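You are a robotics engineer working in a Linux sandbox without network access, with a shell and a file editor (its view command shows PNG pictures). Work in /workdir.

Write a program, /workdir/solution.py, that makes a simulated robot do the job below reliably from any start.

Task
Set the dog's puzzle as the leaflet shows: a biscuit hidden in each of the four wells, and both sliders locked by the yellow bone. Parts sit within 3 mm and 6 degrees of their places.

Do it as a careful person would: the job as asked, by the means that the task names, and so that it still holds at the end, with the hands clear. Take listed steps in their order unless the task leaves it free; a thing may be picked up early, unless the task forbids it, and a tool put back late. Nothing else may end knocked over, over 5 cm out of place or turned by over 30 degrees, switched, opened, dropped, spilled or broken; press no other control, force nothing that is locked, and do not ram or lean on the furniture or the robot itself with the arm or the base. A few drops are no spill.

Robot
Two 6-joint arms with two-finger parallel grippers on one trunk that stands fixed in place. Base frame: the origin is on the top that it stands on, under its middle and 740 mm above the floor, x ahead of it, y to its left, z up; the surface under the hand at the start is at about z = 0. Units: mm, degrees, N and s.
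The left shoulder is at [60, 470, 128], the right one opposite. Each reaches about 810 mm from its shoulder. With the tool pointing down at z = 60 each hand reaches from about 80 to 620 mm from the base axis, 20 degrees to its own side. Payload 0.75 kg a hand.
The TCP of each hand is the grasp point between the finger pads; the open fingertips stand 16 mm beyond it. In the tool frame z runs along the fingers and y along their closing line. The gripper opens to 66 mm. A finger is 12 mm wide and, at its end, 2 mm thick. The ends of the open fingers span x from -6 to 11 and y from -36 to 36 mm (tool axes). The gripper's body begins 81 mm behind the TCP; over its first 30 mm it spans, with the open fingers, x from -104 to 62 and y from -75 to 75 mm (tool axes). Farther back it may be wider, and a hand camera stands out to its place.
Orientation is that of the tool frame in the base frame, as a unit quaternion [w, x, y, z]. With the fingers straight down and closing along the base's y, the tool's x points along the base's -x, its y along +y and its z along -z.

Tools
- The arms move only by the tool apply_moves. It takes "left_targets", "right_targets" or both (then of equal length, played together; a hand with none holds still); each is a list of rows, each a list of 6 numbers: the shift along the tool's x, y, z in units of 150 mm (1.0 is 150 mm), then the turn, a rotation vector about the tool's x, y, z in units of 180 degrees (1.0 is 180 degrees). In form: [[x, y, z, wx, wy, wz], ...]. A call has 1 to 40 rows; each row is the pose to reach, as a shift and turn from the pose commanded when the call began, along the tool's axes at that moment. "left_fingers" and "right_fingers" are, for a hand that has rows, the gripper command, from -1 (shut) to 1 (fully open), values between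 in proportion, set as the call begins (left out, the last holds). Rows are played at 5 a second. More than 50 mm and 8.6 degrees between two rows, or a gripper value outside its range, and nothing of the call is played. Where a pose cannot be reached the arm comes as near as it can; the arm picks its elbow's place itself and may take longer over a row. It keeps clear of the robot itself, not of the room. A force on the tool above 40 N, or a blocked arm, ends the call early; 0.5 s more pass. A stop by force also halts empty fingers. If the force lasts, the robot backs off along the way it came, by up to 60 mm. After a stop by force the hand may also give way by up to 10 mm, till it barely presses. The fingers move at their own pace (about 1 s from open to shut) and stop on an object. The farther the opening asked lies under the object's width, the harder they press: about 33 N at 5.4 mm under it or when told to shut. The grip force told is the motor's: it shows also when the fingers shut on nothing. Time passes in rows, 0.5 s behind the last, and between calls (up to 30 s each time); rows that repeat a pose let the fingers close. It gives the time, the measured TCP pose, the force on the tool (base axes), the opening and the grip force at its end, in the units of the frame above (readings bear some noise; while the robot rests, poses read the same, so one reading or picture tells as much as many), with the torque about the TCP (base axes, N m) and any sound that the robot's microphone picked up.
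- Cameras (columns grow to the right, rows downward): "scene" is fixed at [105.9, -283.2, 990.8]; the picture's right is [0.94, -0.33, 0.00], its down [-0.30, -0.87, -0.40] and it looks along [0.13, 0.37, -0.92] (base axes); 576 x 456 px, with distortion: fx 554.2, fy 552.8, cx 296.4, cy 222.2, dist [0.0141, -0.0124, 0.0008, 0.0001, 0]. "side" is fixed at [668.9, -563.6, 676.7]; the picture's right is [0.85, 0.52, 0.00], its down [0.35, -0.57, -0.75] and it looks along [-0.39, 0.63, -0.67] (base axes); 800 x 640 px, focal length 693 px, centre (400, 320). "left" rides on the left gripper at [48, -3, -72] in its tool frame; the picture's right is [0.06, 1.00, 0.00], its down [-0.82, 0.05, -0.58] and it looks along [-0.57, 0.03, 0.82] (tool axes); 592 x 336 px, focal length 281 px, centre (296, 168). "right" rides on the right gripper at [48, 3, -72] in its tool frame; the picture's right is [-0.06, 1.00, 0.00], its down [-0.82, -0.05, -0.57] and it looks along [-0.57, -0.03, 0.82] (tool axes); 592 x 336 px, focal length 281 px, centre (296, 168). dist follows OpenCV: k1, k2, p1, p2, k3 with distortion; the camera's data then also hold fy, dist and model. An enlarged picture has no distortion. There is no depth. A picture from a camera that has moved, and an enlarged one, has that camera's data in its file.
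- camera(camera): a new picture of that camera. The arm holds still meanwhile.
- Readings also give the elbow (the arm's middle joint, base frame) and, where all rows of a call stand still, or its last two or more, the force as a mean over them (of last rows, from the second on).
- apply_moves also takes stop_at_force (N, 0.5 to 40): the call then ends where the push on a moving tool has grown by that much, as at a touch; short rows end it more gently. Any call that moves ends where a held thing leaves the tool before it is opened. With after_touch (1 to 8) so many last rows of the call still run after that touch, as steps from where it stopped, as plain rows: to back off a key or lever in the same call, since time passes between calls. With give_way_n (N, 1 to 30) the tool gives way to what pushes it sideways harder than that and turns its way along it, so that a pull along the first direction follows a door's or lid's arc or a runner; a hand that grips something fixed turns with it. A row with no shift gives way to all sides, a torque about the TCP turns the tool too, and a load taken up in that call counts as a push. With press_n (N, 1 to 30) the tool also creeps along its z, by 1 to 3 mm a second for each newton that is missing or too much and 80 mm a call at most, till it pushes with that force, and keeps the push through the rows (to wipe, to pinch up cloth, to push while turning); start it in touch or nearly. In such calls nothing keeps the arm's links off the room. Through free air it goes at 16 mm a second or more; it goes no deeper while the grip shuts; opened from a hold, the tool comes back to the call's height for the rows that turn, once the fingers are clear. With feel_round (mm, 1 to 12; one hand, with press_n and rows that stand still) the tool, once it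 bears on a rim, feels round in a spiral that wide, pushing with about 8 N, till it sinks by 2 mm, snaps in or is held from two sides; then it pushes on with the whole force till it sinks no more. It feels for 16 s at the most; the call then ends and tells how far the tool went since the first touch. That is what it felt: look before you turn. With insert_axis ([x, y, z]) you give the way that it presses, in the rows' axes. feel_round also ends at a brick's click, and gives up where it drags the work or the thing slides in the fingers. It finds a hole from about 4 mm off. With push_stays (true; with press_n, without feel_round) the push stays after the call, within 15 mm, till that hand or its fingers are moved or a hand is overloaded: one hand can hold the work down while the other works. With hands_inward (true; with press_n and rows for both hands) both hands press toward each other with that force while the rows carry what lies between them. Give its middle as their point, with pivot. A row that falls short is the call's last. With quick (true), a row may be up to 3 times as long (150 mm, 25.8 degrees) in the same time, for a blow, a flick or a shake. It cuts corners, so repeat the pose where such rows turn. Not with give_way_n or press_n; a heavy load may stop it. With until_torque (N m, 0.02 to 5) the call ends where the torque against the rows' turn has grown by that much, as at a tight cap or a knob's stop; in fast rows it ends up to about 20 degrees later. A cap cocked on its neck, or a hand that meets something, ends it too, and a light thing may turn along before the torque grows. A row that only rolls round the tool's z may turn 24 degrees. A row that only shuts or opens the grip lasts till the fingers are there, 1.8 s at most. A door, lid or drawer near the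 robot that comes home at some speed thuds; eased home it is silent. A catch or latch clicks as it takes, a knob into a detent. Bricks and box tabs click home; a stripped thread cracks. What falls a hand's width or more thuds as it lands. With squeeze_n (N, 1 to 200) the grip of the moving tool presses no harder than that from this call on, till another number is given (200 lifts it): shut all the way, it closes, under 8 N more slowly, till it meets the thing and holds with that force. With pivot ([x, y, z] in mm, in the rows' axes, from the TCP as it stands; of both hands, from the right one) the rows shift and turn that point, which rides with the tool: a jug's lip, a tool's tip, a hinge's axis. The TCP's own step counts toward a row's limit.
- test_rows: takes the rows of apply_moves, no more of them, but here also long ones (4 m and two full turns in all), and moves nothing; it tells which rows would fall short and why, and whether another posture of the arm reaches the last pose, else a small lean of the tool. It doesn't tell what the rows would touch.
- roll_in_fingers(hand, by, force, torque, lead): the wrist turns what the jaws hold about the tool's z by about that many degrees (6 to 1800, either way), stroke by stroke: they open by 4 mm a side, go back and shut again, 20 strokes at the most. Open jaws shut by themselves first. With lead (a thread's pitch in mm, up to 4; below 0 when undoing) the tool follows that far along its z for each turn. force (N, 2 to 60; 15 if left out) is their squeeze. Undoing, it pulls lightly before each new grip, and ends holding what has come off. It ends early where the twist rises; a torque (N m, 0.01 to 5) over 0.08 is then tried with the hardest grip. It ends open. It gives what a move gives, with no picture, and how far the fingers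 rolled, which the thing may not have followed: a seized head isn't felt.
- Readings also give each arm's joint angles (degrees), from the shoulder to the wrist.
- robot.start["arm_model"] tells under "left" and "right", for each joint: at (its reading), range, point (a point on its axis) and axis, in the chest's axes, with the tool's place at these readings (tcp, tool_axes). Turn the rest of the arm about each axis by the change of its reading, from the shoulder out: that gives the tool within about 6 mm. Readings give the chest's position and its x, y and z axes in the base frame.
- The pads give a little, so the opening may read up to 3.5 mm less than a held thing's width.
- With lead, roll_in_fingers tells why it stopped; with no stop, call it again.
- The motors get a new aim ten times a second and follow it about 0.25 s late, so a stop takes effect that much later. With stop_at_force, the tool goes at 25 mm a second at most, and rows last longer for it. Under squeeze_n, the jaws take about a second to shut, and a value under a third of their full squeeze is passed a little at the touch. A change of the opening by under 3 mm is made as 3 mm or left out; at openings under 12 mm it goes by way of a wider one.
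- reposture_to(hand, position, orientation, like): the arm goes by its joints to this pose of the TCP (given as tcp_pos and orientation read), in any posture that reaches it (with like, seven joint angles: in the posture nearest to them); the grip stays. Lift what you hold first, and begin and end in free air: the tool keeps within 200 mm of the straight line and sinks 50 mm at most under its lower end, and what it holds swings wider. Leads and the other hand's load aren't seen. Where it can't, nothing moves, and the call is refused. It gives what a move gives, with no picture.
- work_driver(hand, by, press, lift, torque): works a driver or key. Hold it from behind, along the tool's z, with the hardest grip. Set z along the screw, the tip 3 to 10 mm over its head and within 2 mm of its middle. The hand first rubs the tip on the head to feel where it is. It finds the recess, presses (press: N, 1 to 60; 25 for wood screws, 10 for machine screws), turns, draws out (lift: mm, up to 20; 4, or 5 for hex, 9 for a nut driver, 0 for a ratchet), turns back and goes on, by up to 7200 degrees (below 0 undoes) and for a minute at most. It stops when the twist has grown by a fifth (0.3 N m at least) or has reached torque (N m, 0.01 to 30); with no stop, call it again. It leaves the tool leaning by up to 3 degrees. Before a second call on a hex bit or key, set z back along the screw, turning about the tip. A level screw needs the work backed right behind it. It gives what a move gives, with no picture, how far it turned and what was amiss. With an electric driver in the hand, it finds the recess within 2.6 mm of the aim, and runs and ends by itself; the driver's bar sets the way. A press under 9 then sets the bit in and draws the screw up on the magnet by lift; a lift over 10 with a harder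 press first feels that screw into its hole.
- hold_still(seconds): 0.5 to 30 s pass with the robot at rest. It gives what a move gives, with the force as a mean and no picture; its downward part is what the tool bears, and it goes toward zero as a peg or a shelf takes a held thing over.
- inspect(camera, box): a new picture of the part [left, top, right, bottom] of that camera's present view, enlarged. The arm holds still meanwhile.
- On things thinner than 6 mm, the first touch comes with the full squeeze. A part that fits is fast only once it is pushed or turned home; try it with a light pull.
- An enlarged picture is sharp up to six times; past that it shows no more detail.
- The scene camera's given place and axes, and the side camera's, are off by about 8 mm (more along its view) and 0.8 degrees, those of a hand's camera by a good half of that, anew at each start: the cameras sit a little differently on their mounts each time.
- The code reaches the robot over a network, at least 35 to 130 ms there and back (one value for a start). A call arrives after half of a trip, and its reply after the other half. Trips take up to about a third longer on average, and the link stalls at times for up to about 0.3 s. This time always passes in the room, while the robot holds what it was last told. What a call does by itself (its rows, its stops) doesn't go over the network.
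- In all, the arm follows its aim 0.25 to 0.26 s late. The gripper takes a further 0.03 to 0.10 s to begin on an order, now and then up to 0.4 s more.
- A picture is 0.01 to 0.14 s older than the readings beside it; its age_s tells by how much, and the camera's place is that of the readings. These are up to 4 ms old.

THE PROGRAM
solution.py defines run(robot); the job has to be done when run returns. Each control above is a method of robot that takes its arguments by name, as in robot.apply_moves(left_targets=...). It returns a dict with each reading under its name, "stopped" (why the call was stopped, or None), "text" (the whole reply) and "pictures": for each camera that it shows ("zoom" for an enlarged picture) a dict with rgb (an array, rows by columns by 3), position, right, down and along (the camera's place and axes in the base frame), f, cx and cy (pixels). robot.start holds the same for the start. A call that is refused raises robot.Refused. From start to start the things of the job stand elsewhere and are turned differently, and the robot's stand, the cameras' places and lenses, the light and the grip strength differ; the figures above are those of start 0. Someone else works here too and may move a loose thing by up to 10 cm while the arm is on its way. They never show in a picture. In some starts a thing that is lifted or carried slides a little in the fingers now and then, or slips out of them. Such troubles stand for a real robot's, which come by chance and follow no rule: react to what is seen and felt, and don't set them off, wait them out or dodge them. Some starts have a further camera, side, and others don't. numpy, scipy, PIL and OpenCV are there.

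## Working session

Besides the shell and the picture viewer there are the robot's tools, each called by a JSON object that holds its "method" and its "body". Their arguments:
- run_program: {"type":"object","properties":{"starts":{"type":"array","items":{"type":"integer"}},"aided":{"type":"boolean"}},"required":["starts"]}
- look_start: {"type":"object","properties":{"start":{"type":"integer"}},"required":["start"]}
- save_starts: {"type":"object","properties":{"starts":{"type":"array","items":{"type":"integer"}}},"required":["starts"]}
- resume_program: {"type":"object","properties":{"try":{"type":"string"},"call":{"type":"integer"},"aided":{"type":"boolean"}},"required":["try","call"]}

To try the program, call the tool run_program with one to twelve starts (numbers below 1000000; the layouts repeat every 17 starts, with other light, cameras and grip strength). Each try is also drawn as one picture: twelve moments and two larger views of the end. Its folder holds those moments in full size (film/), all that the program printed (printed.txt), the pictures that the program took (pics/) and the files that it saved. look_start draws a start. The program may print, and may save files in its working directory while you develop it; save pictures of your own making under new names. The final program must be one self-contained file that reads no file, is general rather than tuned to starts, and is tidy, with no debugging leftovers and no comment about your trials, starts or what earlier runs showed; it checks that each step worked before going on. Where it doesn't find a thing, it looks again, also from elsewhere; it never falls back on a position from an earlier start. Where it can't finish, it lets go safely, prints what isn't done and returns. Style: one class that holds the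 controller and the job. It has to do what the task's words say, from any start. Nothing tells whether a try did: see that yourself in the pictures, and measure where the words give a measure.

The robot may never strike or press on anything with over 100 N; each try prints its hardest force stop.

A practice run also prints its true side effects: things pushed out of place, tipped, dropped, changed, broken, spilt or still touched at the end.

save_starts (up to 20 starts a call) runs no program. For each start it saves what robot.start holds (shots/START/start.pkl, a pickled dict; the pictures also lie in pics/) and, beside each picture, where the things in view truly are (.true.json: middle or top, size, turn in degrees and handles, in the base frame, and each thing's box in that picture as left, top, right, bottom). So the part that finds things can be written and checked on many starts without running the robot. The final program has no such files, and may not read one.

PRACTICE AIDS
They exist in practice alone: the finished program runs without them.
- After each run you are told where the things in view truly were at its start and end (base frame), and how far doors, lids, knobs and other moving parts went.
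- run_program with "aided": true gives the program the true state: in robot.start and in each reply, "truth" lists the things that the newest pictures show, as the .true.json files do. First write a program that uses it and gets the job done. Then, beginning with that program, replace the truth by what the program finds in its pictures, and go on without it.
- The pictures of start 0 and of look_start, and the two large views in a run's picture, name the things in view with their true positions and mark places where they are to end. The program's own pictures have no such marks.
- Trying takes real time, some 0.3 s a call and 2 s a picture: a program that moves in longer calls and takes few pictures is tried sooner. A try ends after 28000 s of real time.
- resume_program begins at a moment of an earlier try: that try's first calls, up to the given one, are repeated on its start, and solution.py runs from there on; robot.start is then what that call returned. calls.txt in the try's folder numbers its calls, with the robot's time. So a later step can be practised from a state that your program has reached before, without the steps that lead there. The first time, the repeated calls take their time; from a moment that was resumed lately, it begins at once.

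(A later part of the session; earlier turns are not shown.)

View /workdir/start0/pics/000_scene.png

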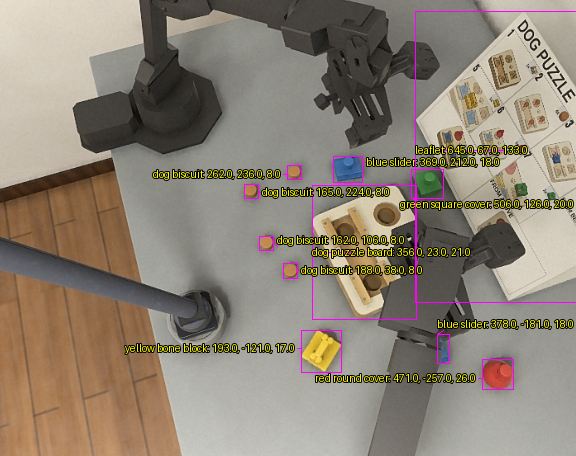

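```bash
cd /workdir && cat dev/explib.py dev/kin.py dev/geomfit.py
```

```text
import numpy as np, pickle, time
from scipy.spatial.transform import Rotation as Rot
def quat2R(q): return Rot.from_quat([q[1],q[2],q[3],q[0]]).as_matrix()
def rv(v): return Rot.from_rotvec(v).as_matrix()
def logR(R): return Rot.from_matrix(R).as_rotvec()
DOWN=np.diag([-1.,1,-1])
def down(yaw,lean=0):
    return rv([0,0,np.radians(yaw)])@rv([0,-np.radians(lean),0])@DOWN
class X:
    def __init__(s,robot):
        s.r=robot; s.last=robot.start; s.log=[]
        s.cmd={h:(np.array(s.last[h+'_tcp_pos'],float),DOWN.copy()) for h in('left','right')}
        s.rec('start',robot.start)
    def rec(s,tag,r,**kw):
        d={k:v for k,v in r.items() if k!='pictures'}
        d['pics']={c:{k:v for k,v in p.items()} for c,p in r.get('pictures',{}).items()}
        d['tag']=tag; d['cmd']={h:(v[0].copy(),v[1].copy()) for h,v in s.cmd.items()}; d.update(kw)
        s.log.append(d)
    def save(s): pickle.dump(s.log,open('log.pkl','wb'))
    def move(s,h,p,R=None,step=30,astep=7,hold=0,tag='move',**kw):
        p0,R0=s.cmd[h]; p=np.array(p,float)
        if R is None: R=R0
        w=logR(R0.T@R); d=R0.T@(p-p0)
        n=int(max(1,np.ceil(np.linalg.norm(d)/step),np.ceil(np.degrees(np.linalg.norm(w))/astep)))
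        rows=[list(d*k/n/150)+list(w*k/n/np.pi) for k in range(1,n+1)]
        rows+= [rows[-1]]*hold
        if 'fingers' in kw: kw[h+'_fingers']=kw.pop('fingers')
        r=s.r.apply_moves(**{h+'_targets':rows},**kw)
        s.cmd[h]=(p,R); s.last=r; s.rec(tag,r,hand=h)
        if r['stopped']: print('STOP',r['text'])
        return r
    def pic(s,c,tag=''):
        r=s.r.camera(camera=c); s.rec('pic'+tag,r,cam=c); return r['pictures'][c]
    def zoom(s,c,box,tag=''):
        r=s.r.inspect(camera=c,box=[int(round(b)) for b in box]); s.rec('zoom'+tag,r,cam=c); return r['pictures']['zoom']
    def proj(s,pic,P):
        d=np.array(P)-pic['position']; z=d@pic['along']
        return np.array([pic['cx']+pic['f']*(d@pic['right'])/z, pic['cy']+pic['f']*(d@pic['down'])/z]),z
    def zoom_at(s,c,pic,P,size,tag=''):
        uv,z=s.proj(pic,P); H,W=pic['rgb'].shape[:2]
        hh=size/2*pic['f']/z; hw=hh*W/H
        box=[max(0,uv[0]-hw),max(0,uv[1]-hh),min(W,uv[0]+hw),min(H,uv[1]+hh)]
        try: return s.zoom(c,box,tag)
        except s.r.Refused as e: print('refused',e)
    def path(s,h,poses,tag='path',**kw):
        p0,R0=s.cmd[h]
        rows=[list(R0.T@(p-p0)/150)+list(logR(R0.T@R)/np.pi) for p,R in poses]
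        if 'fingers' in kw: kw[h+'_fingers']=kw.pop('fingers')
        r=s.r.apply_moves(**{h+'_targets':rows},**kw)
        s.cmd[h]=poses[-1]; s.last=r; s.rec(tag,r,hand=h)
        if r['stopped']: print('STOP',r['text'])
        return r
import numpy as np
from scipy.spatial.transform import Rotation as Rot
def rv(v): return Rot.from_rotvec(v).as_matrix()
def logR(R): return Rot.from_matrix(R).as_rotvec()
def quat2R(q): return Rot.from_quat([q[1],q[2],q[3],q[0]]).as_matrix()
J=[0,1,3,4,5,6]
class Kin:
    def __init__(s,start,h):
        m=start['arm_model'][h]; c=np.array(start['chest position'])
        s.at=np.radians(np.array(m['at'])[J]); s.pt=np.array(m['point'])[J]+c; s.ax=np.array(m['axis'])[J]; s.ax/=np.linalg.norm(s.ax,axis=1)[:,None]
        s.tcp=np.array(m['tcp'])+c; s.R=Rot.from_matrix(np.array(m['tool_axes']).T).as_matrix()
    def fk(s,q,jac=False):
        R=np.eye(3); t=np.zeros(3); ax=[];pt=[]
        for i in range(6):
            ax.append(R@s.ax[i]); pt.append(R@s.pt[i]+t)
            Q=rv(s.ax[i]*(q[i]-s.at[i])); t=R@(s.pt[i]-Q@s.pt[i])+t; R=R@Q
        p=R@s.tcp+t
        if jac: 
            ax=np.array(ax); return p,R@s.R,np.vstack([np.cross(ax,p-np.array(pt)).T,ax.T])
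        return p,R@s.R
    def ik(s,p,R,q):
        q=q.copy()
        for _ in range(20):
            pp,RR,Jm=s.fk(q,True); e=np.r_[p-pp,logR(R@RR.T)]
            q+=np.linalg.solve(Jm,e)
            if abs(e).max()<1e-6: break
        return q
import sys; sys.path.insert(0,'dev')
import numpy as np, cv2, pickle
from PIL import Image
from scipy.optimize import least_squares
from scipy.spatial.transform import Rotation as Rot
from scipy.ndimage import map_coordinates, gaussian_filter
G0=dict(cr=17,zt=38,yc=-40,cw=25.65,cl=81.7,zc=30,rx0=28.7,rx1=90,ry0=20,ry1=36,zr=42,sx0=37.7,sx1=81,sy=31,sr=3,wx=55,wr=17,zw=10,
        ox=52,oy=46,rr=25.7,sq=23.65,zo=30,p0y=39.4,p0a=7.4,p0b=6.5,p1x=11.1,p1y=47,p2x=3.9,p2y=54.4,pa=2.9,pb=3.9,L=105,W=92,zs=30)
def seg(a,b,n,side,k):
    a=np.array(a,float);b=np.array(b,float); t=((np.arange(n)+.5)/n*.9+.05)[:,None]
    T=(b-a)/np.linalg.norm(b-a)
    return a+(b-a)*t,np.tile(T,(n,1)),np.tile(np.array(side,float),(n,1)),[k]*n
def ell(c,a,b,n,out,k,t0=0,t1=360):
    t=np.radians(t0+(t1-t0)*(np.arange(n)+.5)/n); z=0*t
    P=np.array(c)+np.stack([a*np.cos(t),b*np.sin(t),z],1); T=np.stack([-a*np.sin(t),b*np.cos(t),z],1); T/=np.linalg.norm(T,axis=1)[:,None]
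    return P,T,out*np.stack([T[:,1],-T[:,0],z],1),[k]*n
def board(g):
    g=type('o',(),g); E=[]
    for s in(1,-1):
        E.append(seg([-g.L+g.cr,s*g.W,g.zt],[g.L-g.cr,s*g.W,g.zt],40,[0,-s,0],'out'))
        E.append(seg([s*g.L,-g.W+g.cr,g.zt],[s*g.L,g.W-g.cr,g.zt],40,[-s,0,0],'out'))
        E.append(seg([-g.L+g.cr,s*g.W,g.zs],[g.L-g.cr,s*g.W,g.zs],20,[0,0,1],'lay'))
        E.append(seg([s*g.L,-g.W+g.cr,g.zs],[s*g.L,g.W-g.cr,g.zs],20,[0,0,1],'lay'))
        E.append(seg([-g.rx0,g.yc+s*g.cw,g.zt],[g.rx0,g.yc+s*g.cw,g.zt],20,[0,s,0],'chan'))
        E.append(seg([s*g.cl,g.yc-g.ry0,g.zt],[s*g.cl,g.yc+g.ry0,g.zt],14,[s,0,0],'chanend'))
        E.append(ell([s*g.wx,g.yc,g.zc],g.wr,g.wr,36,1,'well'))
        E.append(ell([s*g.ox,g.oy,g.zo],g.wr,g.wr,36,1,'well'))
        E.append(ell([s*g.wx,g.yc,g.zw],g.wr,g.wr,36,-1,'wellfloor'))
        E.append(ell([s*g.ox,g.oy,g.zw],g.wr,g.wr,36,-1,'wellfloor'))
        E.append(seg([g.ox-g.sq,g.oy+s*g.sq,g.zt],[g.ox+g.sq,g.oy+s*g.sq,g.zt],16,[0,s,0],'sq'))
        E.append(seg([g.ox+s*g.sq,g.oy-g.sq,g.zt],[g.ox+s*g.sq,g.oy+g.sq,g.zt],16,[s,0,0],'sq'))
        E.append(ell([s*g.p1x,g.p1y,g.zt],g.pa,g.pb,12,1,'paw'))
        E.append(ell([s*g.p2x,g.p2y,g.zt],g.pa,g.pb,12,1,'paw'))
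        for u in(1,-1):
            E.append(ell([s*(g.L-g.cr),u*(g.W-g.cr),g.zt],g.cr,g.cr,8,-1,'corner',*{(1,1):(0,90),(-1,1):(90,180),(-1,-1):(180,270),(1,-1):(270,360)}[s,u]))
            for sx in(g.sx0,g.sx1): E.append(ell([s*sx,g.yc+u*g.sy,g.zr],g.sr,g.sr,10,1,'screw'))
            E.append(seg([s*g.rx0,g.yc+u*g.ry0,g.zr],[s*g.rx1,g.yc+u*g.ry0,g.zr],14,[0,u,0],'railin'))
            E.append(seg([s*g.rx0,g.yc+u*g.ry1,g.zr],[s*g.rx1,g.yc+u*g.ry1,g.zr],14,[0,u,0],'railout'))
            E.append(seg([s*g.rx0,g.yc+u*g.ry0,g.zr],[s*g.rx0,g.yc+u*g.ry1,g.zr],8,[-s,0,0],'railend0'))
            E.append(seg([s*g.rx1,g.yc+u*g.ry0,g.zr],[s*g.rx1,g.yc+u*g.ry1,g.zr],8,[s,0,0],'railend1'))
    E.append(ell([-g.ox,g.oy,g.zt],g.rr,g.rr,48,1,'round'))
    E.append(ell([0,g.p0y,g.zt],g.p0a,g.p0b,20,1,'paw'))
    return [np.concatenate([e[i] for e in E]) for i in range(4)]
def height(g,x,y):
    g=type('o',(),g); h=np.where((abs(x)<g.L)&(abs(y)<g.W)&(np.hypot(np.maximum(abs(x)-g.L+g.cr,0),np.maximum(abs(y)-g.W+g.cr,0))<g.cr),g.zt,0.)
    h[(abs(x)<g.cl)&(abs(y-g.yc)<g.cw)]=g.zc
    h[(np.hypot(x+g.ox,y-g.oy)<g.rr)|((abs(x-g.ox)<g.sq)&(abs(y-g.oy)<g.sq))]=g.zo
    h[(np.hypot(abs(x)-g.wx,y-g.yc)<g.wr)|(np.hypot(abs(x)-g.ox,y-g.oy)<g.wr)]=g.zw
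    h[(abs(x)>g.rx0)&(abs(x)<g.rx1)&(abs(y-g.yc)>g.ry0)&(abs(y-g.yc)<g.ry1)]=g.zr
    return h
def visible(g,P,C):
    d=C-P; d/=np.linalg.norm(d,axis=1)[:,None]
    Q=P[:,None]+d[:,None]*np.arange(1.5,60,1.)[None,:,None]
    return (height(g,Q[...,0],Q[...,1])<Q[...,2]).all(1)
def project(c,R,t,P):
    q=P@R.T+t; return np.array([c['cx'],c['cy']])+c['f']*q[:,:2]/q[:,2:]
def camR(c): 
    M=np.array([c['right'],c['down'],c['along']]); return Rot.from_matrix(M).as_matrix()
def measure(img,uv,n,w,pol=None,thr=3):
    s=np.arange(-w-1,w+1.01,.5); tt=np.stack([-n[:,1],n[:,0]],1)
    pr=0
    for o in(-1.5,0,1.5):
        X=uv[:,None]+n[:,None]*s[None,:,None]+o*tt[:,None]
        pr=pr+np.stack([map_coordinates(img[...,k],[X[...,1]-OFF,X[...,0]-OFF],order=1,mode='nearest') for k in range(3)],-1)/3
    d=pr[:,2:]-pr[:,:-2]; m=np.linalg.norm(d,axis=2)
    if pol is not None: m=np.where((d.sum(2)*pol[:,None]>=0),m,0)
    ss=s[1:-1]; sc=m*np.exp(-.5*(ss/(w*.8))**2); sc[:,[0,-1]]=0
    pk=np.zeros_like(sc); pk[:,1:-1]=sc[:,1:-1]*((m[:,1:-1]>=m[:,:-2])&(m[:,1:-1]>=m[:,2:]))
    i=np.clip(pk.argmax(1),1,len(ss)-2); r=np.arange(len(uv)); a,b,c=m[r,i-1],m[r,i],m[r,i+1]
    off=ss[i]+.5*np.clip(.5*(a-c)/np.minimum(a-2*b+c,-1e-6),-1,1)
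    return off,(pk.max(1)>0)&(b>thr)
OFF=0.5
def meas_view(g,v,w,M=None):
    P,T,N,K=M or board(g); c=v['c']; R,t=v['R'],v['t']
    uv=project(c,R,t,P); tt=project(c,R,t,P+T*.1)-uv; tt/=np.linalg.norm(tt,axis=1)[:,None]; n=np.stack([tt[:,1],-tt[:,0]],1)
    sd=((project(c,R,t,P+N*.1)-uv)*n).sum(1); n*=np.sign(sd)[:,None]
    H,W=c['rgb'].shape[:2]; ok=(uv[:,0]>8)&(uv[:,0]<W-8)&(uv[:,1]>8)&(uv[:,1]<H-8)&visible(g,P,-R.T@t)
    pol=np.where(np.isin(K,['screw','wellfloor','railin','railend0','railend1','railout']),0,1)
    off,good=measure(v['img'],uv,n,w,pol); ok&=good
    return np.where(ok)[0],(uv+n*off[:,None])[ok],n[ok]
def fitpose(g,v,ws,only_xy=False):
    M=board(g)
    for w in ws:
        i,m,n=meas_view(g,v,w,M); P=M[0][i]; c0=P.mean(0)
        def pose(x):
            R=v['R']@Rot.from_rotvec(x[:3]/100).as_matrix(); return R,v['t']+v['R']@c0-R@c0+x[3:]
        def f(x): return np.r_[((project(v['c'],*pose(x),P)-m)*n).sum(1),x[:3]*.3,x[5]*.1]
        r=least_squares(f,np.zeros(6),loss='cauchy',f_scale=max(.5,w/5)); v['R'],v['t']=pose(r.x)
    return len(i),np.median(abs(r.fun))
def draw(g,v):
    P,T,N,K=board(g); uv=project(v['c'],v['R'],v['t'],P); ok=visible(g,P,-v['R'].T@v['t']); im=v['c']['rgb'].copy()
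    for p in uv[ok]: cv2.circle(im,(int((p[0]-.5)*16),int((p[1]-.5)*16)),20,(255,0,0),-1,cv2.LINE_AA,4)
    return im
def coarse(g,v,rng):
    P,T,N,K=board(g); c=v['c']; ok=visible(g,P,-v['R'].T@v['t'])&np.isin(K,['out','round','sq','paw','chan','chanend']); 
    uv=project(c,v['R'],v['t'],P[ok]); H,W=c['rgb'].shape[:2]
    gr=gaussian_filter(v['img'].mean(2),2.5); gy,gx=np.gradient(gr)
    nn=project(c,v['R'],v['t'],P[ok]+N[ok]*.1)-uv; nn/=np.linalg.norm(nn,axis=1)[:,None]
    best=(-1e9,0,0)
    for dx in range(-rng,rng+1,3):
        for dy in range(-rng,rng+1,3):
            x=(uv[:,0]+dx).astype(int); y=(uv[:,1]+dy).astype(int); k=(x>=0)&(x<W)&(y>=0)&(y<H)
            s=np.clip(gx[y[k],x[k]]*nn[k,0]+gy[y[k],x[k]]*nn[k,1],-4,4).sum()
            if s>best[0]: best=(s,dx,dy)
    v['t']=v['t']+np.array([best[1],best[2],0])*v['t'][2]/c['f']
if __name__=='__main__':
    views=[]; g=dict(G0)
    for run in('runs/003_start0','runs/003_start15'):
        log=pickle.load(open(run+'/log.pkl','rb')); b=log[0]['truth'][0]
        Rb=Rot.from_euler('z',b['yaw'],degrees=True).as_matrix(); pb=np.array([*b['centre'][:2],0])
        for d in log:
            if d['tag'].startswith('zoom') and 'board' in d['tag']:
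                c=d['pics']['zoom']; Rc=camR(c)
                v=dict(c=c,img=gaussian_filter(c['rgb'].astype(float),(.7,.7,0)),R=Rc@Rb,t=Rc@(pb-c['position']),cam=run+d['cam'])
                if 'part' in d['tag']: v['R'],v['t']=big['R'].copy(),big['t'].copy()
                else: coarse(g,v,70); big=v
                print(d['tag'],d['cam'],c['f'],fitpose(g,v,[10,8,6,4,3] if 'part' not in d['tag'] else [5,4]))
                if 'part' in d['tag']: v['R'],v['t']=big['R'].copy(),big['t'].copy()
                views.append(v)
    keys=[k for k in g if k not in('L','W','zr')]; cams=sorted({v['cam'] for v in views})
    for it,w in enumerate([8,6,5,4,3,3]):
        ms=[meas_view(g,v,w) for v in views]
        def un(x):
            gg=dict(g); gg.update({k:g[k]+x[j] for j,k in enumerate(keys)}); po=[]
            for v in views:
                y=x[len(keys)+6*cams.index(v['cam']):][:6]; po.append((v['R']@Rot.from_rotvec(y[:3]/100).as_matrix(),v['t']+y[3:]))
            return gg,po
        def f(x):
            gg,po=un(x); P=board(gg)[0]
            return np.concatenate([((project(v['c'],*p,P[i])-m)*n).sum(1) for v,p,(i,m,n) in zip(views,po,ms)]+[x[:len(keys)]*.01])
        r=least_squares(f,np.zeros(len(keys)+6*len(cams)),loss='cauchy',f_scale=.7,max_nfev=15)
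        g,po=un(r.x)
        for v,p in zip(views,po): v['R'],v['t']=p
        print(it,np.median(abs(r.fun)))
    print({k:round(float(x),2) for k,x in g.items()})
    pickle.dump((g,[(v['cam'],v['R'],v['t']) for v in views]),open('dev/geom.pkl','wb'))
    for j,v in enumerate(views): Image.fromarray(draw(g,v)).save(f'pics/g{j:02d}.png')
```

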